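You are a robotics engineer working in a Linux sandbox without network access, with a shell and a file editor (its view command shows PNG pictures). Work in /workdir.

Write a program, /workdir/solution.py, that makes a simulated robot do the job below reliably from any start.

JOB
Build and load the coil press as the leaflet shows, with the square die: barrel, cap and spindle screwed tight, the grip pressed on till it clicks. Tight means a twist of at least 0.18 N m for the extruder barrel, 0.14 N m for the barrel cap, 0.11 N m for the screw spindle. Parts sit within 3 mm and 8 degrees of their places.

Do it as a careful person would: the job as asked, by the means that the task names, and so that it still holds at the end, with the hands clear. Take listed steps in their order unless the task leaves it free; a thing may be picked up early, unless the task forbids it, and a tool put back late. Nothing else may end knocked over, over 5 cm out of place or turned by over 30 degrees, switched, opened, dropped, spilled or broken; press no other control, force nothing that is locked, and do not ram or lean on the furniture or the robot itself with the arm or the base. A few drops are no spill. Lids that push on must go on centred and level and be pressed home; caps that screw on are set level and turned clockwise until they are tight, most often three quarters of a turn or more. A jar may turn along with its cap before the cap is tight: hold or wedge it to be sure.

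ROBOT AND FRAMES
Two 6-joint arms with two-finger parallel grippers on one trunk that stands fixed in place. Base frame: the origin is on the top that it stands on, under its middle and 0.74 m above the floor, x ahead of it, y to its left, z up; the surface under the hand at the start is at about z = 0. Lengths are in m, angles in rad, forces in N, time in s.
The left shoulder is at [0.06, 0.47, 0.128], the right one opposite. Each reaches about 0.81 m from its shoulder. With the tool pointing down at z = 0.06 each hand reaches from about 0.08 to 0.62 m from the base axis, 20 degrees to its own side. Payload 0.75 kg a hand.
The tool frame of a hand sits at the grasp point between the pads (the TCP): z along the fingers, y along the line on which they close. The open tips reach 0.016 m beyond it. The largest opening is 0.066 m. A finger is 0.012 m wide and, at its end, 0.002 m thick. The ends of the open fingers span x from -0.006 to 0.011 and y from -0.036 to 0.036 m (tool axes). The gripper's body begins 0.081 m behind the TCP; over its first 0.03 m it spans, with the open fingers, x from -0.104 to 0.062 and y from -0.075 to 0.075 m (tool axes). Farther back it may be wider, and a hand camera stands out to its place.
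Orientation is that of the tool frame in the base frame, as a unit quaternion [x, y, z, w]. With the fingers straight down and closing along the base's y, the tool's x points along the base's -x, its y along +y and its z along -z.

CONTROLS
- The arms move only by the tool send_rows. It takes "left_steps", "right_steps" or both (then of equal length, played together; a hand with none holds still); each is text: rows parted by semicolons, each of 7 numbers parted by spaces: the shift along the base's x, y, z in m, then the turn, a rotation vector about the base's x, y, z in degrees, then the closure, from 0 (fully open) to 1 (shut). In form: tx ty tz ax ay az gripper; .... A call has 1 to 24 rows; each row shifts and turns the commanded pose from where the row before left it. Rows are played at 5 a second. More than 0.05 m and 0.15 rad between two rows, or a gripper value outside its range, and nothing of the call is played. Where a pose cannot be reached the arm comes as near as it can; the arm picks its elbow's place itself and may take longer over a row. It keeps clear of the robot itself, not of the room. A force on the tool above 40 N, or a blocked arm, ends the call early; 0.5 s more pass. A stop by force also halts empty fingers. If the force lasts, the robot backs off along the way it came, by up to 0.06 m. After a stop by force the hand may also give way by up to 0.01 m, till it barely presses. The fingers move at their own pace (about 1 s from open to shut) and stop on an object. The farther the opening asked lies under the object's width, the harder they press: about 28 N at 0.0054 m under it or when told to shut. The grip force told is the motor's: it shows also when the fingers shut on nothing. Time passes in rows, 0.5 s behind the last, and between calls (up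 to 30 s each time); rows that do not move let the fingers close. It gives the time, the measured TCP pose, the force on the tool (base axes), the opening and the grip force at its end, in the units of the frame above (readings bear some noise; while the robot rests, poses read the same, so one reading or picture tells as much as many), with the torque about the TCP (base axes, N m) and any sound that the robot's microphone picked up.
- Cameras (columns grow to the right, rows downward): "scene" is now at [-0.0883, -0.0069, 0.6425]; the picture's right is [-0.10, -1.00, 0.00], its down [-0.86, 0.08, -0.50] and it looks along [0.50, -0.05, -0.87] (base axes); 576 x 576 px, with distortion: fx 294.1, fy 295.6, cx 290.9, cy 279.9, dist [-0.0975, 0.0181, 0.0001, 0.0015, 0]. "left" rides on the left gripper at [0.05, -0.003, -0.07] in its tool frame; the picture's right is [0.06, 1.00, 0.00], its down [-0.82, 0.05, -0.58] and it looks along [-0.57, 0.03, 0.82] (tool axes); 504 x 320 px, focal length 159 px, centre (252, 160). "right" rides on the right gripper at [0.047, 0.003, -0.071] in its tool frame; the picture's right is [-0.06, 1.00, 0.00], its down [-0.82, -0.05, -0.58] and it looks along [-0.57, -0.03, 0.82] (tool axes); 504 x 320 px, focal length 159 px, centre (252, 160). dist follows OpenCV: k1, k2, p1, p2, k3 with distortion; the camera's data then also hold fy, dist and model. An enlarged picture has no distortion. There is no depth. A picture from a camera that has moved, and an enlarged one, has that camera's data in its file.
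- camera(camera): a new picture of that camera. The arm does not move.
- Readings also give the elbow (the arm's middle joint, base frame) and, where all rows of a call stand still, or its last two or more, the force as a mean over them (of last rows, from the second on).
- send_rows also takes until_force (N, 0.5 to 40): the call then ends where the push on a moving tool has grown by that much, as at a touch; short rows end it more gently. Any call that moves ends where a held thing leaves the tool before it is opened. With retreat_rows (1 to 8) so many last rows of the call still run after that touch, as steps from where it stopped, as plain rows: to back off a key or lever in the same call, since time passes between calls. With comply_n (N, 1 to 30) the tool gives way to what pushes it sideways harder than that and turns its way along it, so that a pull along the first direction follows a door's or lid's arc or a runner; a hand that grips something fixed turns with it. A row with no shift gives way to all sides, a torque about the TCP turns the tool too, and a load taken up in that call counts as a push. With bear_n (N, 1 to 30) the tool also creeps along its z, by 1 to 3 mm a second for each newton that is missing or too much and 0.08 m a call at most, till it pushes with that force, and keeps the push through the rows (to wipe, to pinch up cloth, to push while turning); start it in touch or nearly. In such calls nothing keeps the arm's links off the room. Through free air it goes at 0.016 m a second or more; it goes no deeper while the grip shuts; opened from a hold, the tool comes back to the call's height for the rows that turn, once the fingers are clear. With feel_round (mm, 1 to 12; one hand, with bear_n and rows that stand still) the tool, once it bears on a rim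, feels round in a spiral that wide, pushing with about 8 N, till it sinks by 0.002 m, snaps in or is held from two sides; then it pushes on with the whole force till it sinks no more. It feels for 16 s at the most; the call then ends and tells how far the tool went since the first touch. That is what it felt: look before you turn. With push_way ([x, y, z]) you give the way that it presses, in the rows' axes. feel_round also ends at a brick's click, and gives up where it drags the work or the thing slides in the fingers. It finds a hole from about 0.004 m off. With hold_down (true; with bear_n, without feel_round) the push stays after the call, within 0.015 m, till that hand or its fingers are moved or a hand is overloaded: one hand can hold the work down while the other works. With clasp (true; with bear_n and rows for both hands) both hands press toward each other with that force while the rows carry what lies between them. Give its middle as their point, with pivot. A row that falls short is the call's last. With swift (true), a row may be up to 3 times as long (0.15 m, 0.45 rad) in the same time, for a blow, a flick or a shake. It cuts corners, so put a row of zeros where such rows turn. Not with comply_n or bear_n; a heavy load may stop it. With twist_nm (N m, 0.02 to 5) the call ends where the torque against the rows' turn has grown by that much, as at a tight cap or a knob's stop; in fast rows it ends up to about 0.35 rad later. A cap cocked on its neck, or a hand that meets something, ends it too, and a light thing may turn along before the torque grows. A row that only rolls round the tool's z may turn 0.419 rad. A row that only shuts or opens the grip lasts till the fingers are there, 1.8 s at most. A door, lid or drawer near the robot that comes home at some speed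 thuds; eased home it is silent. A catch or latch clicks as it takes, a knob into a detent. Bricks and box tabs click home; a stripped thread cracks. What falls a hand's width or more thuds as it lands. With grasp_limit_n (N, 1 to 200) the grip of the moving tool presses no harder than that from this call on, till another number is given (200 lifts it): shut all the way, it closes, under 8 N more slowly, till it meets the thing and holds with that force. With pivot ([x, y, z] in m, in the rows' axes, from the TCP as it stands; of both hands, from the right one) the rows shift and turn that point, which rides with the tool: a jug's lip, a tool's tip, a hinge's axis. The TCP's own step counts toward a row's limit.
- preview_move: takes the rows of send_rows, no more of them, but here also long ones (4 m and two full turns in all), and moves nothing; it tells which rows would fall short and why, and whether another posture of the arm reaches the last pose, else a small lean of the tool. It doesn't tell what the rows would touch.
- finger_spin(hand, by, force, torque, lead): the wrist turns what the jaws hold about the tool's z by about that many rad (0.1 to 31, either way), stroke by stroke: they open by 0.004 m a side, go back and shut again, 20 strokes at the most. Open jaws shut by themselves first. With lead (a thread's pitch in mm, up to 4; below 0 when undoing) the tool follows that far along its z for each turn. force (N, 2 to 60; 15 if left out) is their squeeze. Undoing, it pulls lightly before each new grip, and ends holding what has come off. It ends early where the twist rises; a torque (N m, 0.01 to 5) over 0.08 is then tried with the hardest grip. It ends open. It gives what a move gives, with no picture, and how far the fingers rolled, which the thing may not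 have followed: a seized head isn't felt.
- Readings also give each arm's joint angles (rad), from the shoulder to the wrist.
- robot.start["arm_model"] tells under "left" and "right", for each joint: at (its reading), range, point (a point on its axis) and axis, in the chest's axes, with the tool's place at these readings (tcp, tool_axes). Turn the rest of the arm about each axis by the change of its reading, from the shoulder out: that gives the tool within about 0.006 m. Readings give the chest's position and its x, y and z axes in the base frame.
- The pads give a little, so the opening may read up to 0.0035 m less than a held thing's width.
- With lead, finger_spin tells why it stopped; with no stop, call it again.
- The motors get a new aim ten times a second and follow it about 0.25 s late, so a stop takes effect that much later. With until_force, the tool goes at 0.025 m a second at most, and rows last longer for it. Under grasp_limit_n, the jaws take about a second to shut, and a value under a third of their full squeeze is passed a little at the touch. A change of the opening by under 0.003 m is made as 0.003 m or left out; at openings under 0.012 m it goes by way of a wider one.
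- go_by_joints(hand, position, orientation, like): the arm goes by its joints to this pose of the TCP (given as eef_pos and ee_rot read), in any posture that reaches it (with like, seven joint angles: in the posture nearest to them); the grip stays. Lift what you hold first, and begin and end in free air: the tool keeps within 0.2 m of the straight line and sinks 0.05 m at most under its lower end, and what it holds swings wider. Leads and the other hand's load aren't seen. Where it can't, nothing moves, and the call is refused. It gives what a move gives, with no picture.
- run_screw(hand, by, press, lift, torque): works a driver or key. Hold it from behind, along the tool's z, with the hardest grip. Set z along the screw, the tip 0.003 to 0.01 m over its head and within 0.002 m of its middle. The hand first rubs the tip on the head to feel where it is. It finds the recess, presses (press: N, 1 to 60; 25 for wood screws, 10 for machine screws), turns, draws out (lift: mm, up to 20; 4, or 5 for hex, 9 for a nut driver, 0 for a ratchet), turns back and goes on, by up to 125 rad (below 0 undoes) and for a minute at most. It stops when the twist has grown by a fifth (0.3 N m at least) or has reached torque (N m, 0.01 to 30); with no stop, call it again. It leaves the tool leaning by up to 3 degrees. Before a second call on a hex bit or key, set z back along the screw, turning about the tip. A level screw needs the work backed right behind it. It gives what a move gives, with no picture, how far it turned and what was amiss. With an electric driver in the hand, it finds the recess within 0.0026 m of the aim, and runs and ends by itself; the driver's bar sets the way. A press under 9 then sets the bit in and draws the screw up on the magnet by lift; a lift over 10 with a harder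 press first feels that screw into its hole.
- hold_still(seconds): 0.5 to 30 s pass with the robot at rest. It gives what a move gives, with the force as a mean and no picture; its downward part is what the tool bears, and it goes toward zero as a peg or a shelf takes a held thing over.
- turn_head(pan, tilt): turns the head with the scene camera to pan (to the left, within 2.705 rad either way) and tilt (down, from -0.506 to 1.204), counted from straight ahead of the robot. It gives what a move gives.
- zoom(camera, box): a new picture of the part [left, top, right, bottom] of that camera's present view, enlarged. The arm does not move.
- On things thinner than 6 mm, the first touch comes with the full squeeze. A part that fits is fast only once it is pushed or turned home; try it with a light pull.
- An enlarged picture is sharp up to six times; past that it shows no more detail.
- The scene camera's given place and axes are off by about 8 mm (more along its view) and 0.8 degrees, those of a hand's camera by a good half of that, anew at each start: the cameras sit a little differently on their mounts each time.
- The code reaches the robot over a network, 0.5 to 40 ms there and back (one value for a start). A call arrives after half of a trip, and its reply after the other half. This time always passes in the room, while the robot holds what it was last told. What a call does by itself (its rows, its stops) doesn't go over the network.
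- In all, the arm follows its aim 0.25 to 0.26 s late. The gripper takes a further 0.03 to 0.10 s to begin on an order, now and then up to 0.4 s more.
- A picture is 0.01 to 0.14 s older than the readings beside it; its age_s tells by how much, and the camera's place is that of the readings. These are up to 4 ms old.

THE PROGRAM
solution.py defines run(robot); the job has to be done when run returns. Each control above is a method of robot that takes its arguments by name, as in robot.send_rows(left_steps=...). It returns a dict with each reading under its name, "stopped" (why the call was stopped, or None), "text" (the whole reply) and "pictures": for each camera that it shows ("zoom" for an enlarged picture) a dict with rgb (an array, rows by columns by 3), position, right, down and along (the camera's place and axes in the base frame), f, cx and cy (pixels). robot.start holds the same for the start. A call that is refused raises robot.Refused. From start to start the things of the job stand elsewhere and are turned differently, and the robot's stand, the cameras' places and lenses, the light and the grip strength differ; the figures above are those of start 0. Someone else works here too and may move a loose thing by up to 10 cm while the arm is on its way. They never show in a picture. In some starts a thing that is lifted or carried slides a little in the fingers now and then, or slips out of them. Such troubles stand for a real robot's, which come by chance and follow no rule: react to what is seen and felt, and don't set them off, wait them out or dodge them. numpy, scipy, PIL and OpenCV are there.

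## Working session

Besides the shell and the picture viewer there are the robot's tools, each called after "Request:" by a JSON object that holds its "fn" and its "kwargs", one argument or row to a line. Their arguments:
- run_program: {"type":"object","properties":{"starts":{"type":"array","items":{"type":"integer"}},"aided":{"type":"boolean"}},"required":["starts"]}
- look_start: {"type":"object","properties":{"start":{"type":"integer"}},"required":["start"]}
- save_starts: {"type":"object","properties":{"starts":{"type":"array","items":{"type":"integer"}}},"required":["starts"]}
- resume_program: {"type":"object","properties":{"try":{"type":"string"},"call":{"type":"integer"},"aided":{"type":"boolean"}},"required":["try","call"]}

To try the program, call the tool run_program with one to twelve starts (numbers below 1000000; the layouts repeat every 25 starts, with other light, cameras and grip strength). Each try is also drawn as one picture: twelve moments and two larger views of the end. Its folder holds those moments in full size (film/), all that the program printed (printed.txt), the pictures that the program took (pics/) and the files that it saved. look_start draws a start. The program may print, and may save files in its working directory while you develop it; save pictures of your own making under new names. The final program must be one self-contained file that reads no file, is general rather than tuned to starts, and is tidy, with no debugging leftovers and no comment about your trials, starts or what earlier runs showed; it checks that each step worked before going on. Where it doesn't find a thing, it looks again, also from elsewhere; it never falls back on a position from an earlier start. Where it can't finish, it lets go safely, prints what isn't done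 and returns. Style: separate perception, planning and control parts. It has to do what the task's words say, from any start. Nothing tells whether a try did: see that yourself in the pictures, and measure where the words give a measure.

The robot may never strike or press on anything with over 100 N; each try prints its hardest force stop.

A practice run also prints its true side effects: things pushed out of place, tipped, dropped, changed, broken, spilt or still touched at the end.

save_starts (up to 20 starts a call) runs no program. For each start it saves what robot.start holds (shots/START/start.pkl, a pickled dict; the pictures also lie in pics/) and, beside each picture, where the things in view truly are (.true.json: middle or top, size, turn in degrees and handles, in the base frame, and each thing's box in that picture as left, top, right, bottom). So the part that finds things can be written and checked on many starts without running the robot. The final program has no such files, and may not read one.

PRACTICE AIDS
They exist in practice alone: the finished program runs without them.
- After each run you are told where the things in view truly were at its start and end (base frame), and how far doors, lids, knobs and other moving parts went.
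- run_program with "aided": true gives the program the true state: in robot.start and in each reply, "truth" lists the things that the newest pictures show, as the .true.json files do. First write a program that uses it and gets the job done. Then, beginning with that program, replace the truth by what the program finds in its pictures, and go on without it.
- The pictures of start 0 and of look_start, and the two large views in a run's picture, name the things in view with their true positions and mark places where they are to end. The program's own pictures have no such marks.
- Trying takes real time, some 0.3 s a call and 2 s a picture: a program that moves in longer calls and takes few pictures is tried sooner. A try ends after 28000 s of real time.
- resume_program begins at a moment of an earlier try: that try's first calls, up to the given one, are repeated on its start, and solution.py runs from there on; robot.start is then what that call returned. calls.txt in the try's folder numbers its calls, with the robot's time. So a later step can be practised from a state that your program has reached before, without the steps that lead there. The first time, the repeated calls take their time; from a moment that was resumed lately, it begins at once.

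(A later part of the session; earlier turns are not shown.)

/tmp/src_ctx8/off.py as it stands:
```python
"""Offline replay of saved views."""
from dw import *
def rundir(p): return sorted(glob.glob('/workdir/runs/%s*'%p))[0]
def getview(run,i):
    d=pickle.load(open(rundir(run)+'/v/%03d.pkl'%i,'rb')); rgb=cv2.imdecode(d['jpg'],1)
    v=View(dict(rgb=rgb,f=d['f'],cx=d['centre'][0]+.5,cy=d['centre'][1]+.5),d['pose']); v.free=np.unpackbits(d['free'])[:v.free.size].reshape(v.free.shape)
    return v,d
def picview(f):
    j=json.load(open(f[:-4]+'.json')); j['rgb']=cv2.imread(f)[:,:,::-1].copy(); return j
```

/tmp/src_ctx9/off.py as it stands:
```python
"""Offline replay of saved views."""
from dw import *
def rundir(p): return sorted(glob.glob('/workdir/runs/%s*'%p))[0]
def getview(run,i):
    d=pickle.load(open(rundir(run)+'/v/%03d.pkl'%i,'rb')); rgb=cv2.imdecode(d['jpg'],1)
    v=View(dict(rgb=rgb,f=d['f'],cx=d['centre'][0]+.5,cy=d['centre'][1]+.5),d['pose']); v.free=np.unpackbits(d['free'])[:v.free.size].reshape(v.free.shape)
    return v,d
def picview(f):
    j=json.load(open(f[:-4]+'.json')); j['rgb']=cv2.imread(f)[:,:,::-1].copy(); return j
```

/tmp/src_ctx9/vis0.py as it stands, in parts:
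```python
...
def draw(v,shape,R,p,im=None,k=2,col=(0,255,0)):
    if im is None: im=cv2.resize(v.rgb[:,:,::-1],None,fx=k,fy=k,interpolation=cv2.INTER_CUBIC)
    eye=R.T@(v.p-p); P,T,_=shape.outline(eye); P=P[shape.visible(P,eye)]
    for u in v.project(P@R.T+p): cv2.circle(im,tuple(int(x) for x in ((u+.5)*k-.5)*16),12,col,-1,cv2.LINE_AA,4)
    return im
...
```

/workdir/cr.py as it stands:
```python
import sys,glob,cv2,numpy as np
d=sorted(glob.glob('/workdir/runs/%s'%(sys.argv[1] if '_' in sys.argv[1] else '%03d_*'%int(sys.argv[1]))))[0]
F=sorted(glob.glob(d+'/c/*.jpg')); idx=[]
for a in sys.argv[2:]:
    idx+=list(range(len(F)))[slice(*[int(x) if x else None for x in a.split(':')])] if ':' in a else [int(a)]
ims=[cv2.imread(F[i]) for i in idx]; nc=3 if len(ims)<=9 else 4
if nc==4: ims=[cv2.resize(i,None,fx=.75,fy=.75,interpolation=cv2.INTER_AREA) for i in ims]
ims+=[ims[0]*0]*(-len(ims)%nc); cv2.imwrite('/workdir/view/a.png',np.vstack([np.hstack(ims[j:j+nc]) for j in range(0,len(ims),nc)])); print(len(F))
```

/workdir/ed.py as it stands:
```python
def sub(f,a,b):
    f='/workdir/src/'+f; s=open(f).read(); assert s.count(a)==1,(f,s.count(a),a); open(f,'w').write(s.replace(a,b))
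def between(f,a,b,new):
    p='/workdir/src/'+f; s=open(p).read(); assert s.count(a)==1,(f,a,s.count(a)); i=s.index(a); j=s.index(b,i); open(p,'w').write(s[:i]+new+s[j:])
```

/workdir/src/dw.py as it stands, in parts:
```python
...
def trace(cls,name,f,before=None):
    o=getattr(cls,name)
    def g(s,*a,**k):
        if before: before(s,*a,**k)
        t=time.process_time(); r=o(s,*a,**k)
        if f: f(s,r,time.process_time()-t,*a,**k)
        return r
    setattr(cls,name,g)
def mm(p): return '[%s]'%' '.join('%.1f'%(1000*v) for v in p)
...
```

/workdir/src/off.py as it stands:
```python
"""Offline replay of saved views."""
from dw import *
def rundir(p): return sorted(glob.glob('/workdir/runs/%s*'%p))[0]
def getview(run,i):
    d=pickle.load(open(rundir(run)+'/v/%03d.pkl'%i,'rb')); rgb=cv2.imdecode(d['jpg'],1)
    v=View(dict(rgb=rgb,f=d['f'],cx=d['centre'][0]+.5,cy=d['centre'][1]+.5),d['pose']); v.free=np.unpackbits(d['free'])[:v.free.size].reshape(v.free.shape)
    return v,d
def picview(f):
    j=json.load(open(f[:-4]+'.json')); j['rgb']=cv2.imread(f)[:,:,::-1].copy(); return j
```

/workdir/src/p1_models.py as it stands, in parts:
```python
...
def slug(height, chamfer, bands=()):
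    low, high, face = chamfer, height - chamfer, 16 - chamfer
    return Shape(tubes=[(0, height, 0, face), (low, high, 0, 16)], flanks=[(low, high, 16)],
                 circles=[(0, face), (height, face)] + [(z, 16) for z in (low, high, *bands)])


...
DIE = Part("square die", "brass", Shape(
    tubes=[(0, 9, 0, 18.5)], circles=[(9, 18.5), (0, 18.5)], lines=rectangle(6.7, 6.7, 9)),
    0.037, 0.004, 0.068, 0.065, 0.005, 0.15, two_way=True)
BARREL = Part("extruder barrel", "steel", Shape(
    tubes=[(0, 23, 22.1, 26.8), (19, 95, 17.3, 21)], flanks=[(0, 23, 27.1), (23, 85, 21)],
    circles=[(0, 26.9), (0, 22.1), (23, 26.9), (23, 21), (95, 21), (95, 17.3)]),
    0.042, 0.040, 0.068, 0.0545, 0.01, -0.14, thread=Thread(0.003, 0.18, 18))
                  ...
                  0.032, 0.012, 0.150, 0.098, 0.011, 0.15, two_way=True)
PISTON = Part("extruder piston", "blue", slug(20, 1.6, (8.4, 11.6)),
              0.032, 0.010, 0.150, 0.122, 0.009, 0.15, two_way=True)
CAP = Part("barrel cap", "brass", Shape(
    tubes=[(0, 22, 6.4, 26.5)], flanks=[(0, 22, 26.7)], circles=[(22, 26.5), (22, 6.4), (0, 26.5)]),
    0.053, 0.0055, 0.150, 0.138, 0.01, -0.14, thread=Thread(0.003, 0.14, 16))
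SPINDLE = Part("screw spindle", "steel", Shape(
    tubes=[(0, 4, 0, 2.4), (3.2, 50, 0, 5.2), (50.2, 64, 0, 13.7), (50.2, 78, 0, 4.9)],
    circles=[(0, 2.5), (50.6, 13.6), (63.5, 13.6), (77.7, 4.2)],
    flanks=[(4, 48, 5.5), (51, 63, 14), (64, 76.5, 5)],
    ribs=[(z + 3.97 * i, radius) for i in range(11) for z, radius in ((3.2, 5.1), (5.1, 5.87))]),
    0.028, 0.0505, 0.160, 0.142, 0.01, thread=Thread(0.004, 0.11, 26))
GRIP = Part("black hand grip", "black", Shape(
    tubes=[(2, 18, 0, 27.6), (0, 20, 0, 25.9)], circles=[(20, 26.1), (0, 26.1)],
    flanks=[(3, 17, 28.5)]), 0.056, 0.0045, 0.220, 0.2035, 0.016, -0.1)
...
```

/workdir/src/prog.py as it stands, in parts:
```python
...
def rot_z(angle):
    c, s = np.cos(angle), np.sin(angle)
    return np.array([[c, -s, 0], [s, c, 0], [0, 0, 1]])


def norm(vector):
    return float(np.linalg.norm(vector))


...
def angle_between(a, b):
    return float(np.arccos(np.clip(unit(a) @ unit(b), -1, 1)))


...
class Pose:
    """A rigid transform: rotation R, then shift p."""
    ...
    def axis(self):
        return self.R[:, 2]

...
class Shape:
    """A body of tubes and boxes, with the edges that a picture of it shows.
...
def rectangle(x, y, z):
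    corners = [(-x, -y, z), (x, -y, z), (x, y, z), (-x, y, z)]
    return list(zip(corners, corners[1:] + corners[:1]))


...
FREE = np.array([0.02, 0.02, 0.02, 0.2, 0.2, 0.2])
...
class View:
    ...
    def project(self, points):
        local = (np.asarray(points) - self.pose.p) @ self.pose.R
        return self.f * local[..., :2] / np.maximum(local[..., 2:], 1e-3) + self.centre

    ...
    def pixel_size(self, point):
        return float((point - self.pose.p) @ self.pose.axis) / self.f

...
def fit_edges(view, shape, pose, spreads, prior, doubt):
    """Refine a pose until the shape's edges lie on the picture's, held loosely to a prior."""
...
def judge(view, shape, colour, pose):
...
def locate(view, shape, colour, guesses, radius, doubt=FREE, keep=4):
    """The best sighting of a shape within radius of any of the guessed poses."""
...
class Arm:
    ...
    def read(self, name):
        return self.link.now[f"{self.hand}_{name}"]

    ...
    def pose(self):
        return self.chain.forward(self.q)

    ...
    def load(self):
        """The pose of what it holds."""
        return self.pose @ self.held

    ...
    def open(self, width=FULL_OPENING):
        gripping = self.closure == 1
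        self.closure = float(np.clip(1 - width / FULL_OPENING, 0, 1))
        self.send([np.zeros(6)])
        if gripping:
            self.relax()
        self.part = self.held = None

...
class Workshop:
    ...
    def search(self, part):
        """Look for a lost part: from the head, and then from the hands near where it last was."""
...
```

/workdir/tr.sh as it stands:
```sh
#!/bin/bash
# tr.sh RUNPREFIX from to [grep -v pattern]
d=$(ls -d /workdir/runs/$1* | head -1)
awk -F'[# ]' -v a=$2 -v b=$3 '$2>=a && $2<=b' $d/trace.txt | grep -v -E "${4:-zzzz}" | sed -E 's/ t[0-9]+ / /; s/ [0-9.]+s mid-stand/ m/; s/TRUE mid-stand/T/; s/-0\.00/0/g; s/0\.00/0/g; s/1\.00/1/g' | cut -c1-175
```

```bash
cd /workdir && cat > exp/o8.py <<'E'
import sys,re; sys.path.insert(0,'/workdir/src')
from off import *
name=sys.argv[1]
for d in sorted(glob.glob('/workdir/runs/0*')):
    run=d.split('/')[-1]
    if run[:3] not in sys.argv[2:]: continue
    T=open(d+'/trace.txt').read().split('\n')
    for i,l in enumerate(T):
        m=re.search(r' c(\d+) . (.*?) \[.*\((.*)\) e([\d.]+) c([\d.]+) s([\d.]+) .*mid-stand (\[.*?\]) TRUE mid-stand (.*)',l)
        if m and name in m[2] and 'on press' in T[i+1]:
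            D=pickle.load(open(d+'/v/%03d.pkl'%int(m[1]),'rb'))
            ask=angle_between(D['result'].pose.p-D['pose'].p,-Z)
            kind='hand' if 'led in' in T[i-1] else 'exam' if D['radius']<.01 else 'upon'
            print(run[-3:],m[1],kind,'ask %.2f dist %.2f'%(ask,norm(D['result'].pose.p-D['pose'].p)),'e%s s%s'%(m[4],m[6]),m[7],'tilt %.2f'%np.arccos(min(abs(D['result'].pose.axis[2]),1)),'T',m[8])
E
python exp/o8.py "square die" 053 | awk '{c[$1]++; if(c[$1]<=5) print}' | cut -c1-130
```

```text
167 55 hand ask 0.68 dist 0.10 e0.59 s0.50 [-0.7 1.0 71.3] tilt 0.08 T [-1.0 1.0 71.0] y77 t4
167 56 exam ask 0.39 dist 0.13 e0.62 s0.62 [-1.2 0.7 69.8] tilt 0.01 T [0.0 1.0 70.0] y77 t0
177 31 hand ask 0.96 dist 0.10 e0.77 s0.65 [-0.4 0.6 70.1] tilt 0.05 T [0.0 0.0 70.0] y92 t3
177 32 exam ask 0.40 dist 0.14 e0.58 s0.54 [-0.1 0.6 68.7] tilt 0.02 T [0.0 0.0 70.0] y92 t0
179 26 hand ask 1.08 dist 0.09 e0.52 s0.43 [-1.2 -1.4 72.4] tilt 0.13 T [-1.0 -1.0 72.0] y90 t8
179 37 hand ask 0.99 dist 0.09 e0.74 s0.61 [-0.7 0.2 69.7] tilt 0.01 T [-1.0 0.0 70.0] y91 t1
179 38 exam ask 0.45 dist 0.17 e0.56 s0.56 [-0.4 0.8 69.6] tilt 0.01 T [-1.0 0.0 70.0] y91 t0
181 35 exam ask 0.36 dist 0.14 e0.44 s0.42 [-6.8 -2.4 76.1] tilt 0.16 T [-14.0 -101.0 5.0] y80 t0
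181 36 upon ask 0.38 dist 0.15 e0.56 s0.54 [-4.0 -0.3 70.4] tilt 0.43 T [-14.0 -101.0 5.0] y80 t0
181 42 exam ask 0.41 dist 0.13 e0.43 s0.40 [-6.5 -2.4 72.0] tilt 0.10 T [-14.0 -101.0 5.0] y80 t0
181 43 upon ask 0.43 dist 0.12 e0.62 s0.56 [-10.2 -2.5 81.8] tilt 0.57 T [-14.0 -101.0 5.0] y80 t0
182 38 hand ask 0.99 dist 0.10 e0.66 s0.51 [-0.8 0.6 69.8] tilt 0.04 T [-1.0 0.0 70.0] y91 t2
182 39 exam ask 0.37 dist 0.14 e0.53 s0.46 [-1.1 0.8 68.6] tilt 0.04 T [-1.0 0.0 70.0] y91 t0
184 26 hand ask 0.93 dist 0.10 e0.74 s0.61 [0.1 -0.1 70.1] tilt 0.02 T [0.0 -1.0 70.0] y179 t2
184 27 exam ask 0.44 dist 0.13 e0.60 s0.55 [0.5 1.6 70.9] tilt 0.01 T [0.0 -1.0 70.0] y179 t0
185 27 hand ask 0.82 dist 0.10 e0.70 s0.62 [0.5 0.1 70.2] tilt 0.04 T [0.0 0.0 70.0] y154 t2
185 28 exam ask 0.20 dist 0.18 e0.55 s0.48 [1.5 1.0 69.0] tilt 0.14 T [0.0 0.0 70.0] y154 t0
185 52 hand ask 0.81 dist 0.10 e0.71 s0.64 [0.4 0.0 70.1] tilt 0.04 T [0.0 0.0 70.0] y155 t2
185 53 exam ask 0.20 dist 0.18 e0.53 s0.49 [1.8 1.0 69.1] tilt 0.14 T [0.0 0.0 70.0] y155 t0
188 39 hand ask 0.69 dist 0.10 e0.71 s0.65 [0.3 0.7 69.3] tilt 0.02 T [-1.0 1.0 70.0] y-117 t1
188 43 hand ask 0.67 dist 0.10 e0.71 s0.54 [0.4 -0.6 70.3] tilt 0.04 T [0.0 -1.0 70.0] y-115 t3
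188 45 exam ask 0.22 dist 0.13 e0.50 s0.41 [-0.5 -1.4 76.4] tilt 0.08 T [0.0 -1.0 70.0] y-115 t0
190 34 hand ask 1.20 dist 0.10 e0.75 s0.53 [0.2 -0.3 70.9] tilt 0.04 T [1.0 0.0 72.0] y170 t1
190 35 exam ask 0.36 dist 0.14 e0.61 s0.47 [-0.2 -0.6 68.8] tilt 0.02 T [1.0 0.0 71.0] y170 t1
194 26 hand ask 1.07 dist 0.10 e0.65 s0.54 [0.6 0.4 71.2] tilt 0.08 T [0.0 0.0 71.0] y151 t5
194 27 exam ask 0.35 dist 0.13 e0.62 s0.58 [-0.4 1.0 70.2] tilt 0.01 T [0.0 0.0 70.0] y151 t0
197 26 hand ask 0.93 dist 0.10 e0.69 s0.57 [-0.7 0.3 70.0] tilt 0.04 T [-1.0 0.0 70.0] y-178 t2
197 27 exam ask 0.41 dist 0.14 e0.56 s0.53 [0.1 0.9 68.9] tilt 0.03 T [-1.0 0.0 70.0] y-178 t0
```

```bash
cd /workdir && cat > exp/o9.py <<'E'
import sys,re; sys.path.insert(0,'/workdir/src')
from off import *
HOLE=Shape(tubes=[(0,9,0,18.5)],lines=rectangle(6.7,6.7,9))
for run,ids in [('167',[55,56]),('177',[31,32]),('179',[26,37,38]),('181',[35,36,42,43,44,45,46]),('182',[38,39]),('184',[27]),('185',[27,28,53]),('188',[39,43,45]),('190',[34,35]),('194',[26,27]),('197',[27])]:
    for i in ids:
        v,D=getview('053_start'+run,i)
        if D['part'] is not DIE: continue
        r=D['result']; h=judge(v,HOLE,None,r.pose)
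        u=locate(v,D['shape'],None,[Pose(rot_z(D['guesses'][0].yaw),D['guesses'][0].p)],.003,np.array([.004,.004,.004,.01,.01,.2]))
        print(run,i,'s%.2f hole %.2f %.2f'%(r.score,h.edges,h.score),'| upright s%.2f hole %.2f'%(u.score,judge(v,HOLE,None,u.pose).edges),mm(u.pose.p-D['guesses'][0].p))
E
python exp/o9.py; python cr.py 053_start181 35 36 42 43 44 45
```

```text
167 55 s0.50 hole 0.43 0.32 | upright s0.42 hole 0.51 [-3.0 0.4 3.5]
167 56 s0.62 hole 0.39 0.37 | upright s0.49 hole 0.37 [-1.2 0.7 0.4]
177 31 s0.65 hole 0.52 0.47 | upright s0.56 hole 0.51 [-0.5 -0.3 0.8]
177 32 s0.54 hole 0.42 0.34 | upright s0.54 hole 0.35 [-0.4 0.5 -0.2]
179 26 s0.43 hole 0.31 0.27 | upright s0.38 hole 0.31 [-6.2 -8.3 4.2]
179 37 s0.61 hole 0.42 0.39 | upright s0.62 hole 0.42 [-0.1 -0.1 0.4]
179 38 s0.56 hole 0.39 0.28 | upright s0.56 hole 0.39 [-0.6 0.8 0.5]
181 35 s0.42 hole 0.25 0.24 | upright s0.37 hole 0.28 [-7.6 -1.9 7.6]
181 36 s0.54 hole 0.35 0.32 | upright s0.49 hole 0.27 [-7.9 -0.9 6.7]
181 42 s0.40 hole 0.25 0.22 | upright s0.35 hole 0.26 [-8.8 -2.0 7.4]
181 43 s0.56 hole 0.21 0.20 | upright s0.45 hole 0.26 [-6.0 -2.6 1.1]
181 44 s0.57 hole 0.34 0.28 | upright s0.71 hole 0.25 [-1.6 -1.6 4.4]
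181 45 s0.56 hole 0.23 0.21 | upright s0.58 hole 0.21 [-1.7 -1.1 8.2]
181 46 s0.64 hole 0.23 0.22 | upright s0.57 hole 0.23 [-3.1 -1.9 -7.2]
182 38 s0.51 hole 0.45 0.39 | upright s0.49 hole 0.47 [-0.7 -0.5 0.9]
182 39 s0.46 hole 0.36 0.26 | upright s0.48 hole 0.34 [-1.4 0.7 -0.1]
184 27 s0.55 hole 0.44 0.33 | upright s0.54 hole 0.44 [0.5 1.5 1.5]
185 27 s0.62 hole 0.45 0.36 | upright s0.59 hole 0.44 [-0.3 -0.3 0.8]
185 28 s0.48 hole 0.44 0.33 | upright s0.56 hole 0.25 [-0.3 -4.3 19.9]
185 53 s0.49 hole 0.42 0.31 | upright s0.45 hole 0.49 [0.8 0.1 6.6]
188 39 s0.65 hole 0.37 0.27 | upright s0.56 hole 0.36 [-0.1 0.5 0.8]
188 43 s0.54 hole 0.37 0.26 | upright s0.60 hole 0.36 [0.1 0.7 1.0]
188 45 s0.41 hole 0.50 0.36 | upright s0.49 hole 0.42 [-0.1 -0.8 -0.3]
190 34 s0.53 hole 0.61 0.59 | upright s0.54 hole 0.57 [-0.5 0.5 0.5]
190 35 s0.47 hole 0.37 0.28 | upright s0.47 hole 0.37 [-0.3 -0.5 -0.5]
194 26 s0.54 hole 0.45 0.38 | upright s0.28 hole 0.59 [-4.2 -2.9 2.4]
194 27 s0.58 hole 0.36 0.25 | upright s0.58 hole 0.35 [-0.4 1.0 0.8]
197 27 s0.53 hole 0.44 0.36 | upright s0.51 hole 0.43 [-0.3 0.8 0.2]
59
```

View /workdir/view/a.png

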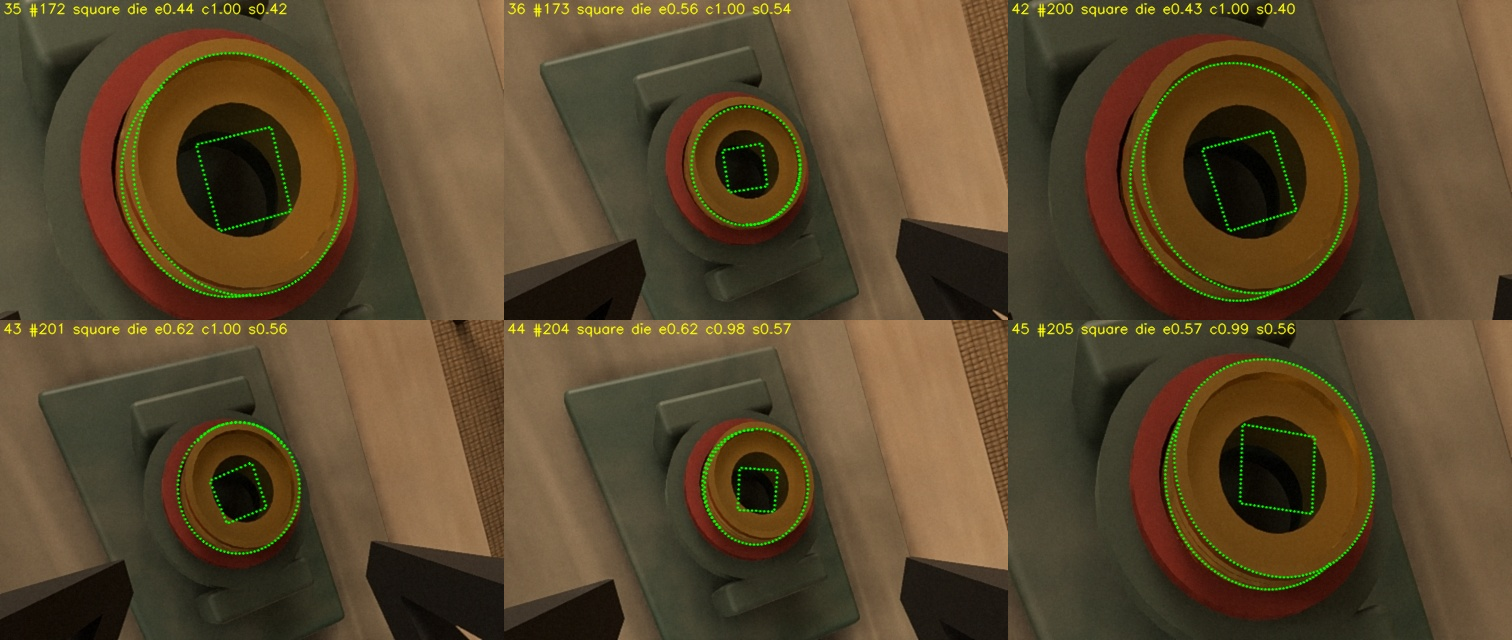

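```bash
cd /workdir && cat > /tmp/v.py <<'E'
import sys; sys.path.insert(0,'/workdir/src')
from off import *
ims=[]
for run,i in [('167',56),('177',31),('179',37),('185',28),('188',45),('194',27)]:
    v,D=getview('053_start'+run,i)
    c=v.project(D['result'].pose.at(.009)); h=int(.03/v.pixel_size(D['result'].pose.p))
    im=v.rgb[:,:,::-1].copy(); im2=draw(v,DIE.shape,D['result'].pose,im.copy(),1)
    M=np.float32([[250/(2*h)*1,0,125-c[0]*250/(2*h)],[0,250/(2*h),125-c[1]*250/(2*h)]])*2
    a=cv2.warpAffine(im,M,(500,500),flags=cv2.INTER_CUBIC)
    P=D['result'].pose
    for l in DIE.shape.lines:
        for p in v.project(P(l)): cv2.circle(a,tuple(np.int32(M@[*p,1])),2,(0,255,0),-1)
    ims.append(a)
cv2.imwrite('view/a.png',np.vstack([np.hstack(ims[:3]),np.hstack(ims[3:])]))
E
python /tmp/v.py
```

```text
(no output)
```

View /workdir/view/a.png

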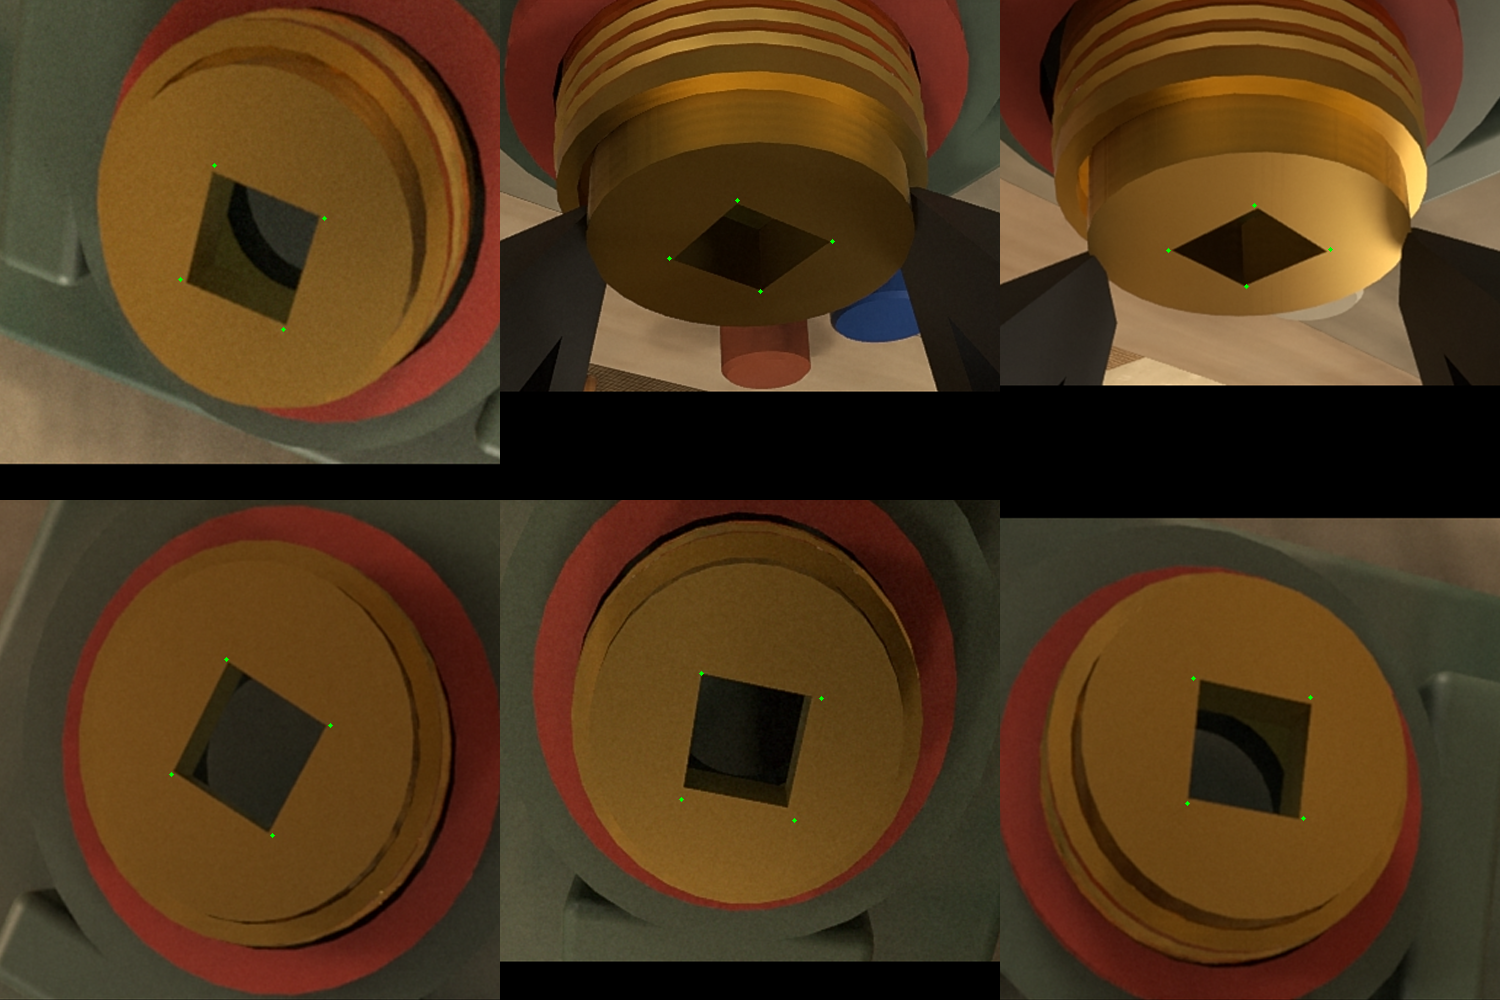

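```bash
cd /workdir && cat > /tmp/v.py <<'E'
import sys; sys.path.insert(0,'/workdir/src')
from off import *
import re
ids=[]
for d in sorted(glob.glob('/workdir/runs/053*')):
    T=open(d+'/trace.txt').read().split('\n')
    c=[int(m[1]) for l in T if (m:=re.search(r' c(\d+) . square die .* s0\.[5-9]',l))]
    ids+=[(d.split('/')[-1],i) for i in c[:3]]
V=[getview(*x) for x in ids]
for h,r in [(6.7,18.5),(6.5,18.5),(6.35,18.5),(6.25,18.5),(6.1,18.5),(6.0,18.5)]:
    sh=Shape(tubes=[(0, 9, 0, r)], circles=[(9, r), (0, r)], lines=rectangle(h,h,9))
    HOLE=Shape(tubes=[(0,9,0,18.5)],lines=rectangle(h,h,9))
    s=[]
    for v,D in V:
        P=fit_edges(v,sh,D['result'].pose,[3,2,1.5,1.3,1.3],D['result'].pose,FREE)
        s.append((judge(v,sh,None,P).edges,judge(v,HOLE,None,P).edges))
    print(h,r,np.round(np.mean(s,0),3))
E
python /tmp/v.py
```

```text
6.7 18.5 [0.78 0.54]
6.5 18.5 [0.85 0.85]
6.35 18.5 [0.85 0.85]
6.25 18.5 [0.82 0.73]
6.1 18.5 [0.78 0.52]
6.0 18.5 [0.76 0.44]
```

```bash
cd /workdir && cat > /tmp/e.py <<'E'
from ed import *
sub('p1_models.py','rectangle(6.7, 6.7, 9)','rectangle(6.42, 6.42, 9)')
E
PYTHONPATH=. python /tmp/e.py; python build.py; cat > exp/o10.py <<'E'
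import sys; sys.path.insert(0,'/workdir/src')
from off import *
import re,copy
part=eval(sys.argv[1]); ids=[]
for d in sorted(glob.glob('/workdir/runs/053*')):
    T=open(d+'/trace.txt').read().split('\n')
    c=[int(m[1]) for l in T if (m:=re.search(r' c(\d+) . '+part.name[-12:]+r' .* s0\.[5-9]',l))]
    ids+=[(d.split('/')[-1],i) for i in (c[:2]+c[-2:])]
V=[getview(*x) for x in ids]
def score(sh):
    s=[]
    for v,D in V:
        sh.screen=D['shape'].screen
        P=fit_edges(v,sh,D['result'].pose,[2,1.3,1.3],D['result'].pose,FREE)
        s.append(judge(v,sh,None,P).edges)
    return np.mean(s)
sh=copy.deepcopy(part.shape); best=score(sh); out=[part.name,'%d views %.3f'%(len(V),best)]
for step in (.0003,.00015):
  for name in ('circles','flanks'):
    A=getattr(sh,name)
    for i in range(len(A)):
        for j in ([0,1] if name=='circles' else [2]):
            if name=='circles' and j==0 and A[i,0]==0: continue
            for sgn in (1,-1):
                moved=False
                while True:
                    A[i,j]+=sgn*step; s=score(sh)
                    if s>best+.001: best=s; moved=True
                    else: A[i,j]-=sgn*step; break
                if moved: break
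print(*out,'-> %.3f'%best,np.round(sh.circles*1000,2).tolist(),np.round(sh.flanks*1000,2).tolist())
E
nproc; for p in RING DIE BARREL RED_PLUG PISTON CAP SPINDLE GRIP; do OMP_NUM_THREADS=1 timeout 500 python exp/o10.py $p & done; wait
```

```text
2
black hand grip 24 views 0.717 -> 0.750 [[20.3, 25.65], [0.0, 26.25]] [[3.0, 17.0, 28.5]]
square die 44 views 0.822 -> 0.822 [[9.0, 18.5], [0.0, 18.5]] []
barrel cap 32 views 0.837 -> 0.861 [[22.0, 26.35], [22.0, 6.4], [0.0, 26.05]] [[0.0, 22.0, 26.7]]
terracotta clay plug 32 views 0.785 -> 0.785 [[0.0, 14.0], [24.0, 14.0], [2.0, 16.0], [22.0, 16.0]] [[2.0, 22.0, 16.0]]
sealing ring 48 views 0.836 -> 0.836 [[4.9, 28.0], [4.9, 22.3], [0.0, 28.0], [0.0, 22.3]] []
extruder barrel 34 views 0.730 -> 0.776 [[0.0, 26.6], [0.0, 21.8], [23.0, 26.9], [23.0, 19.8], [94.85, 21.0], [94.85, 16.7]] [[0.0, 23.0, 27.4], [23.0, 85.0, 21.0]]
screw spindle 32 views 0.643 -> 0.677 [[0.0, 2.5], [50.9, 12.85], [63.5, 13.0], [78.0, 4.2]] [[4.0, 48.0, 5.5], [51.0, 63.0, 14.15], [64.0, 76.5, 5.0]]
extruder piston 32 views 0.773 -> 0.817 [[0.0, 14.4], [19.85, 14.55], [1.6, 16.0], [18.4, 16.0], [8.25, 16.0], [11.6, 16.0]] [[1.6, 18.4, 16.0]]
```

```bash
cd /workdir && cat > /tmp/e.py <<'E'
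from ed import *
sub('p1_models.py','''flanks=[(0, 23, 27.1), (23, 85, 21)],
    circles=[(0, 26.9), (0, 22.1), (23, 26.9), (23, 21), (95, 21), (95, 17.3)]),''','''flanks=[(0, 23, 27.3), (23, 85, 21)],
    circles=[(0, 26.6), (0, 21.8), (23, 26.9), (94.9, 21), (94.9, 16.7)]),''')
sub('p1_models.py','(19, 95, 17.3, 21)','(19, 95, 16.7, 21)')
sub('p1_models.py','(0, 23, 22.1, 26.8)','(0, 23, 21.8, 26.8)')
sub('p1_models.py','''    tubes=[(0, 22, 6.4, 26.5)], flanks=[(0, 22, 26.7)], circles=[(22, 26.5), (22, 6.4), (0, 26.5)]),''','''    tubes=[(0, 22, 6.4, 26.3)], flanks=[(0, 22, 26.7)], circles=[(22, 26.35), (22, 6.4), (0, 26.1)]),''')
sub('p1_models.py','(50.6, 13.6), (63.5, 13.6), (77.7, 4.2)','(50.8, 13.1), (63.5, 13.1), (77.9, 4.2)')
sub('p1_models.py','(50.2, 64, 0, 13.7)','(50.4, 63.8, 0, 13.3)')
sub('p1_models.py','(51, 63, 14)','(51, 63, 14.1)')
sub('p1_models.py','circles=[(20, 26.1), (0, 26.1)]','circles=[(20.2, 25.75), (0, 26.2)]')
sub('p1_models.py','slug(20, 1.6, (8.4, 11.6))','slug(20, 1.5, (8.3, 11.65))')
E
cp src/p1_models.py /tmp/p1_before.py; PYTHONPATH=. python /tmp/e.py; python build.py; cat > /tmp/v.py <<'E'
import sys; sys.path.insert(0,'/workdir/src')
from off import *
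import re,copy
for part in (BARREL,CAP,SPINDLE,GRIP,PISTON):
    ids=[]
    for d in sorted(glob.glob('/workdir/runs/053*')):
        T=open(d+'/trace.txt').read().split('\n')
        c=[int(m[1]) for l in T if (m:=re.search(r' c(\d+) . '+part.name[-12:]+r' .* s0\.[4-9]',l))]
        ids+=[(d.split('/')[-1],i) for i in (c[:3]+c[-3:])]
    s=[]
    for x in ids:
        v,D=getview(*x); sh=copy.deepcopy(part.shape); sh.screen=D['shape'].screen; r=D['result']
        P=fit_edges(v,sh,r.pose,[2,1.3,1.3],r.pose,FREE); n=judge(v,sh,None,P); o=judge(v,D['shape'],None,fit_edges(v,D['shape'],r.pose,[2,1.3,1.3],r.pose,FREE))
        s.append((o.edges,n.edges,o.score,n.score,1000*(norm(P.p-v.pose.p)-norm(r.pose.p-v.pose.p)),1000*(P.p-r.pose.p)[2]))
    print(part.name,np.round(np.mean(s,0),3))
E
python /tmp/v.py; cat > exp/o9.py <<'E'
import sys,re; sys.path.insert(0,'/workdir/src')
from off import *
HOLE=Shape(tubes=[(0,9,0,18.5)],lines=rectangle(6.42,6.42,9))
for run,ids in [('167',[55,56]),('177',[32]),('179',[26,38]),('181',[35,36,42,43,44,45,46]),('182',[39]),('184',[27]),('185',[28,53]),('188',[45]),('190',[35]),('194',[26,27]),('197',[27])]:
    for i in ids:
        v,D=getview('053_start'+run,i)
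        if D['part'] is not DIE: continue
        D['shape'].lines=DIE.shape.lines
        r=locate(v,D['shape'],None,D['guesses'],D['radius'],D['doubt'] if D['doubt'] is not None else FREE)
        print(run,i,'s%.2f hole %.2f'%(r.score,judge(v,HOLE,None,r.pose).edges),mm(r.pose.p-D['guesses'][0].p),'tilt %.2f'%np.arccos(min(1,abs(r.pose.axis[2]))))
E
python exp/o9.py
```

```text
extruder barrel [ 0.71  0.76  0.69  0.73 -0.33  0.19]
barrel cap [ 0.84  0.85  0.79  0.81 -0.82  0.39]
screw spindle [ 0.65  0.67  0.6   0.62  0.06 -0.04]
black hand grip [ 0.73  0.76  0.63  0.65 -0.4   0.42]
extruder piston [ 0.77  0.82  0.71  0.74  0.25 -0.18]
167 55 s0.68 hole 0.98 [0.5 0.1 0.1] tilt 0.08
167 56 s0.75 hole 0.97 [-1.2 0.8 0.4] tilt 0.01
177 32 s0.70 hole 0.98 [-0.3 0.5 -0.3] tilt 0.01
179 26 s0.53 hole 0.97 [0.4 0.6 0.5] tilt 0.13
179 38 s0.70 hole 0.99 [-0.5 0.8 0.3] tilt 0.01
181 35 s0.44 hole 0.26 [-3.8 0.2 -2.4] tilt 0.17
181 36 s0.53 hole 0.27 [-5.6 -1.6 5.9] tilt 0.39
181 42 s0.43 hole 0.29 [-6.9 -1.8 2.1] tilt 0.13
181 43 s0.62 hole 0.40 [-5.8 -0.8 4.9] tilt 0.58
181 44 s0.57 hole 0.29 [-0.8 -0.1 5.8] tilt 0.58
181 45 s0.58 hole 0.24 [-1.7 -1.2 8.3] tilt 0.00
181 46 s0.64 hole 0.24 [-3.7 -2.2 -6.4] tilt 0.04
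182 39 s0.63 hole 0.92 [-1.0 0.8 -0.6] tilt 0.04
184 27 s0.68 hole 0.99 [0.5 1.6 1.5] tilt 0.01
185 28 s0.57 hole 0.94 [0.9 1.5 0.6] tilt 0.10
185 53 s0.52 hole 0.68 [0.9 1.8 3.3] tilt 0.18
188 45 s0.55 hole 0.67 [0.7 -0.2 2.0] tilt 0.14
190 35 s0.63 hole 0.79 [-0.3 -0.6 -0.2] tilt 0.02
194 26 s0.66 hole 0.98 [0.2 0.2 0.2] tilt 0.08
194 27 s0.74 hole 0.97 [-0.4 1.0 0.8] tilt 0.01
197 27 s0.67 hole 0.99 [-0.3 0.8 0.3] tilt 0.01
```

```bash
cd /workdir && python exp/o8.py "sealing ring" 053 | cut -c1-120 | awk '{c[$1]++; if(c[$1]<=9) print}'; grep -h -E "HOOK" runs/053*/trace.txt | cut -c1-80 | head -0
```

```text
167 20 hand ask 0.50 dist 0.10 e0.86 s0.56 [-1.1 1.4 76.4] tilt 0.04 T [-1.0 1.0 76.0] y-179 t2
167 24 hand ask 0.48 dist 0.10 e0.86 s0.56 [-1.4 -0.8 74.0] tilt 0.11 T [-1.0 -1.0 74.0] y-178 t6
167 28 hand ask 0.46 dist 0.10 e0.86 s0.57 [-3.2 2.0 73.0] tilt 0.08 T [-3.0 2.0 73.0] y-178 t4
167 32 hand ask 0.48 dist 0.10 e0.86 s0.56 [-2.2 0.8 75.7] tilt 0.06 T [-2.0 0.0 76.0] y-178 t3
167 36 hand ask 0.47 dist 0.10 e0.86 s0.56 [-0.6 1.7 73.6] tilt 0.07 T [-1.0 1.0 73.0] y-178 t4
167 44 hand ask 0.46 dist 0.10 e0.79 s0.54 [1.1 -1.8 76.5] tilt 0.04 T [2.0 -2.0 75.0] y43 t3
167 48 hand ask 0.40 dist 0.10 e0.72 s0.50 [-0.4 0.4 66.8] tilt 0.14 T [-1.0 -1.0 66.0] y-37 t9
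167 49 exam ask 0.43 dist 0.17 e0.76 s0.71 [-1.5 1.9 53.9] tilt 0.01 T [-2.0 0.0 53.0] y-38 t0
177 23 hand ask 0.96 dist 0.10 e0.76 s0.64 [0.0 -1.0 65.3] tilt 0.08 T [1.0 -1.0 66.0] y84 t5
177 24 exam ask 0.45 dist 0.18 e0.80 s0.71 [0.1 -0.5 52.7] tilt 0.01 T [0.0 0.0 53.0] y89 t0
179 19 hand ask 1.08 dist 0.09 e0.75 s0.65 [0.4 -1.5 64.6] tilt 0.09 T [0.0 -1.0 64.0] y4 t5
179 20 exam ask 0.45 dist 0.16 e0.79 s0.71 [0.2 -1.2 53.2] tilt 0.01 T [0.0 -1.0 53.0] y4 t0
180 20 hand ask 1.09 dist 0.11 e0.77 s0.64 [-1.1 -0.5 64.2] tilt 0.10 T [-1.0 0.0 64.0] y-2 t6
180 21 exam ask 0.47 dist 0.16 e0.28 s0.29 [-1.5 -3.3 65.7] tilt 0.08 T [2.0 -4.0 65.0] y-5 t28
180 22 upon ask 0.49 dist 0.17 e0.80 s0.80 [2.7 -4.1 65.2] tilt 0.48 T [2.0 -4.0 65.0] y-5 t28
180 30 hand ask 1.31 dist 0.10 e0.28 s0.26 [-7.9 5.2 88.3] tilt 0.06 T [2.0 -2.0 65.0] y34 t26
180 31 exam ask 0.38 dist 0.19 e0.27 s0.31 [-1.3 -1.6 68.6] tilt 0.09 T [2.0 -2.0 65.0] y34 t26
180 32 upon ask 0.39 dist 0.19 e0.79 s0.80 [3.0 -2.4 65.5] tilt 0.45 T [2.0 -2.0 65.0] y34 t26
180 36 exam ask 0.43 dist 0.19 e0.40 s0.40 [5.2 5.3 52.0] tilt 0.14 T [1.0 3.0 65.0] y32 t26
180 37 upon ask 0.44 dist 0.18 e0.81 s0.81 [2.1 2.1 65.4] tilt 0.46 T [1.0 3.0 65.0] y32 t26
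180 44 exam ask 0.49 dist 0.18 e0.36 s0.34 [9.8 3.9 53.2] tilt 0.08 T [1.0 2.0 65.0] y32 t26
181 21 hand ask 1.04 dist 0.10 e0.72 s0.57 [-0.9 0.0 64.4] tilt 0.13 T [0.0 0.0 64.0] y11 t8
181 22 exam ask 0.51 dist 0.18 e0.38 s0.37 [5.4 2.3 50.6] tilt 0.07 T [2.0 -1.0 64.0] y9 t24
181 23 upon ask 0.52 dist 0.16 e0.73 s0.73 [-0.1 0.6 65.0] tilt 0.42 T [2.0 -1.0 64.0] y9 t24
181 30 hand ask 1.03 dist 0.10 e0.74 s0.61 [-0.9 1.1 67.1] tilt 0.04 T [0.0 1.0 68.0] y1 t3
181 31 exam ask 0.48 dist 0.17 e0.80 s0.73 [-1.5 2.4 52.7] tilt 0.01 T [1.0 1.0 53.0] y0 t0
182 19 hand ask 0.99 dist 0.10 e0.79 s0.66 [0.5 -1.0 65.8] tilt 0.09 T [1.0 -1.0 65.0] y66 t5
182 20 exam ask 0.47 dist 0.17 e0.40 s0.42 [5.1 1.7 55.1] tilt 0.09 T [-1.0 4.0 66.0] y61 t30
182 21 upon ask 0.48 dist 0.16 e0.80 s0.81 [-1.8 4.8 66.3] tilt 0.51 T [-1.0 4.0 66.0] y61 t30
182 31 hand ask 1.34 dist 0.10 e0.34 s0.31 [1.2 1.5 70.0] tilt 0.12 T [2.0 0.0 68.0] y90 t3
182 32 exam ask 0.42 dist 0.18 e0.76 s0.68 [-1.3 0.1 52.4] tilt 0.01 T [0.0 0.0 53.0] y90 t0
184 19 hand ask 0.96 dist 0.10 e0.80 s0.67 [0.9 -0.8 69.8] tilt 0.08 T [1.0 -1.0 70.0] y88 t4
184 20 exam ask 0.49 dist 0.17 e0.80 s0.81 [-0.4 2.4 54.1] tilt 0.01 T [0.0 0.0 53.0] y90 t0
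185 19 hand ask 0.84 dist 0.10 e0.82 s0.61 [0.9 -0.2 69.1] tilt 0.08 T [1.0 0.0 69.0] y89 t5
185 20 exam ask 0.21 dist 0.17 e0.86 s0.88 [0.6 0.4 53.6] tilt 0.01 T [-1.0 0.0 53.0] y89 t0
188 19 hand ask 0.49 dist 0.10 e0.84 s0.56 [1.5 0.8 74.7] tilt 0.19 T [1.0 0.0 75.0] y-55 t12
188 23 hand ask 0.31 dist 0.10 e0.88 s0.57 [3.3 -0.8 69.6] tilt 0.05 T [3.0 -1.0 69.0] y88 t4
188 27 hand ask 0.33 dist 0.10 e0.85 s0.58 [3.3 1.6 70.6] tilt 0.04 T [3.0 2.0 70.0] y26 t3
188 31 hand ask 0.32 dist 0.10 e0.76 s0.55 [0.3 1.2 66.1] tilt 0.11 T [0.0 1.0 66.0] y26 t6
188 33 exam ask 0.18 dist 0.17 e0.86 s0.87 [0.1 -0.6 52.9] tilt 0.00 T [0.0 0.0 53.0] y26 t0
190 23 hand ask 1.14 dist 0.10 e0.82 s0.70 [0.9 0.1 67.8] tilt 0.06 T [2.0 0.0 70.0] y-168 t3
190 24 exam ask 0.40 dist 0.17 e0.78 s0.64 [-0.8 0.4 53.3] tilt 0.01 T [1.0 1.0 54.0] y-167 t1
194 19 hand ask 1.05 dist 0.10 e0.78 s0.68 [0.4 -0.8 70.0] tilt 0.09 T [1.0 -1.0 70.0] y87 t5
194 20 exam ask 0.40 dist 0.17 e0.72 s0.63 [0.3 0.6 53.5] tilt 0.01 T [1.0 -1.0 53.0] y90 t0
197 19 hand ask 0.91 dist 0.10 e0.80 s0.63 [0.7 -1.0 67.0] tilt 0.08 T [1.0 -1.0 67.0] y87 t5
197 20 exam ask 0.46 dist 0.17 e0.79 s0.73 [0.6 1.4 53.2] tilt 0.00 T [0.0 1.0 53.0] y90 t0
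```

```bash
cd /workdir && ./tr.sh 053_start167 62 222 "place |delivery|stand \[|held \[" | cut -c1-140 | head -75
```

```text
#64 by stand True
#64 calibrated right [-1.74 -0.23  0.19  2.76  1.02 -1.75] [-0.9 -3.1 0.0]
#64 checkpoint setup call 64
#64 checkpoint 0 call 64
#64 ===== sealing ring wall 380
#68 PICK r sealing ring cost 0.1 lean 0 tool [ 0. -0. -1.] -> [457.8 -143.3 80.0](0 0 1)
#78 shut 20 op 4.5 F 20
#85 HOOK r lean 1 ahead [-0.93 -0.36  0.  ] [0.0 0.0]
#86     foot [5.3 0.5 79.6] aim [4.2 1.6 80.0] tilt 0.32 F [-25 -21  -7]
#87     foot [4.9 2.0 75.8] aim [4.2 1.6 73.3] tilt 0.33 F [-6 -4  2]
#88     foot [4.3 1.2 70.5] aim [4.3 1.6 73.2] tilt 0.34 F [-23 -19  -6]
#89     foot [4.6 2.0 73.0] aim [4.3 1.6 72.8] tilt 0.34 F [-25 -21  -6]
#90     foot [1.9 1.1 64.2] aim [4.2 1.6 68.0] tilt 0.33 F [27 22  2]
#91 STOP stopped in row 5 (right hand): the force on the tool passed its limit at 40 N (the readings are from after the
#91     foot [-0.6 -1.0 61.2] aim [-4.7 -1.8 68.0] tilt 0.32 F [-17 -15  -8]
#92     foot [-2.2 0.8 76.7] aim [-3.7 -1.4 67.0] tilt 0.14 F [22 19  3]
#93     foot [-1.2 1.3 73.2] aim [-2.8 -1.1 63.6] tilt 0.07 F [19 18  2]
#93 led in None [-1.2 1.3 73.2] tilt 0.07 F [19. 18.  2.] op 4.5
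#94   on press [1.4 -1.1 74.0](-0.04 -0.02 1) yaw -78
#94 >> The sealing ring stayed on the rim.
#100 HOOK r lean 2 ahead [-0.93 -0.36  0.  ] [2.0 0.0]
#101     foot [2.9 1.2 79.1] aim [4.6 0.5 80.0] tilt 0.32 F [-24 -20  -7]
#102     foot [6.3 1.7 76.9] aim [4.6 0.5 73.1] tilt 0.31 F [2 3 6]
#103     foot [3.6 -0.3 69.2] aim [4.7 0.5 73.1] tilt 0.34 F [-25 -22  -6]
#104     foot [5.7 1.2 73.1] aim [4.7 0.5 72.7] tilt 0.33 F [-8 -6  1]
#105     foot [3.7 0.1 66.9] aim [4.7 0.5 73.4] tilt 0.34 F [13 10  4]
#106     foot [4.9 0.5 79.6] aim [4.6 0.5 72.4] tilt 0.33 F [-19 -17  -5]
#107     foot [4.9 2.2 72.2] aim [4.7 0.5 73.3] tilt 0.33 F [-2 -1  6]
#108     foot [2.8 0.4 64.3] aim [4.6 0.5 68.0] tilt 0.34 F [27 23  4]
#109 STOP stopped in row 5 (right hand): the force on the tool passed its limit at 40 N (the readings are from after the
#109     foot [-0.1 -0.9 62.5] aim [-4.2 -2.9 68.0] tilt 0.33 F [-21 -18  -8]
#110     foot [-0.1 -0.8 72.0] aim [-3.3 -2.6 67.0] tilt 0.15 F [26 21  1]
#111     foot [-1.4 -0.9 71.8] aim [-2.4 -2.2 63.7] tilt 0.07 F [20 18  2]
#111 led in None [-1.4 -0.9 71.8] tilt 0.07 F [20. 18.  2.] op 4.3
#112   on press [1.4 1.1 71.5](-0.10 -0.03 0.99) yaw -78
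#112 >> The sealing ring stayed on the rim.
#118 HOOK r lean 3 ahead [-0.94 -0.35  0.  ] [-2.0 0.0]
#119     foot [2.4 3.8 78.4] aim [3.8 2.7 80.0] tilt 0.32 F [-22 -20  -7]
#120     foot [4.1 3.5 74.6] aim [3.7 2.7 73.2] tilt 0.32 F [-21 -17  -5]
#121     foot [2.9 1.7 72.8] aim [3.8 2.7 73.1] tilt 0.33 F [-26 -22  -6]
#122     foot [4.9 3.1 73.4] aim [3.8 2.7 73.1] tilt 0.32 F [-18 -16  -2]
#123     foot [4.9 2.7 72.6] aim [3.9 2.7 73.6] tilt 0.33 F [0 0 2]
#124     foot [3.9 3.0 73.4] aim [3.8 2.7 72.9] tilt 0.33 F [9 8 6]
#125     foot [2.2 1.2 64.5] aim [3.8 2.7 68.0] tilt 0.34 F [28 24  4]
#126 STOP stopped in row 5 (right hand): the force on the tool passed its limit at 40 N (the readings are from after the
#126     foot [-0.3 -0.4 63.3] aim [-5.1 -0.6 68.0] tilt 0.33 F [-22 -19  -8]
#127     foot [-3.2 1.3 72.4] aim [-4.2 -0.3 67.0] tilt 0.15 F [20 19  2]
#128     foot [-3.3 2.1 70.4] aim [-3.2 0.1 64.2] tilt 0.07 F [20 18  2]
#128 led in None [-3.3 2.1 70.4] tilt 0.07 F [20. 18.  2.] op 4.3
#129   on press [3.7 -1.1 70.5](-0.06 -0.06 1) yaw -78
#129 >> The sealing ring stayed on the rim.
#135 HOOK r lean 3 ahead [-0.94 -0.35  0.  ] [0.0 1.3]
#136     foot [1.4 0.8 78.7] aim [3.0 1.1 80.0] tilt 0.32 F [-25 -21  -6]
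#137     foot [2.7 1.5 73.6] aim [2.9 1.1 73.1] tilt 0.32 F [-17 -16  -2]
#138     foot [2.1 1.2 65.9] aim [3.0 1.1 68.0] tilt 0.33 F [21 18  2]
#139 STOP stopped in row 5 (right hand): the force on the tool passed its limit at 40 N (the readings are from after the
#139     foot [-0.7 -0.0 62.8] aim [-5.9 -2.2 68.0] tilt 0.32 F [-19 -17  -7]
#140     foot [-3.1 0.4 74.7] aim [-5.0 -1.9 67.0] tilt 0.15 F [21 18  2]
#141     foot [-2.3 0.7 72.7] aim [-4.0 -1.5 64.0] tilt 0.07 F [19 18  2]
#141 led in None [-2.3 0.7 72.7] tilt 0.07 F [19. 18.  2.] op 4.3
#142   on press [2.4 -0.2 73.2](-0.05 -0.03 1) yaw -78
#142 >> The sealing ring stayed on the rim.
#148 HOOK r lean 3 ahead [-0.94 -0.35  0.  ] [0.0 -1.3]
#149     foot [6.2 1.1 79.7] aim [5.4 2.1 80.0] tilt 0.31 F [-25 -22  -7]
#150     foot [6.0 1.4 75.5] aim [5.4 2.0 73.2] tilt 0.32 F [-19 -17  -4]
#151     foot [4.3 2.9 73.2] aim [5.4 2.0 73.1] tilt 0.33 F [-10 -10  -1]
#152     foot [6.0 3.3 70.8] aim [5.4 2.1 73.1] tilt 0.33 F [9 8 6]
#153     foot [6.9 1.2 75.1] aim [5.5 2.1 72.8] tilt 0.33 F [-24 -21  -7]
#154     foot [6.2 2.8 74.7] aim [5.5 2.0 73.1] tilt 0.33 F [5 4 6]
#155     foot [3.9 1.3 71.7] aim [5.5 2.1 73.1] tilt 0.34 F [-26 -21  -6]
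#156     foot [3.6 2.3 66.4] aim [5.4 2.1 68.0] tilt 0.33 F [28 25  4]
#157 STOP stopped in row 6 (right hand): the force on the tool passed its limit at 40 N (the readings are from after the
#157     foot [-0.6 0.3 65.0] aim [-3.5 -1.3 68.0] tilt 0.31 F [-19 -16  -7]
#158     foot [-0.8 1.0 74.5] aim [-2.5 -1.0 67.0] tilt 0.15 F [21 19  3]
#159     foot [-0.7 1.7 70.9] aim [-1.6 -0.6 64.0] tilt 0.07 F [20 17  2]
```

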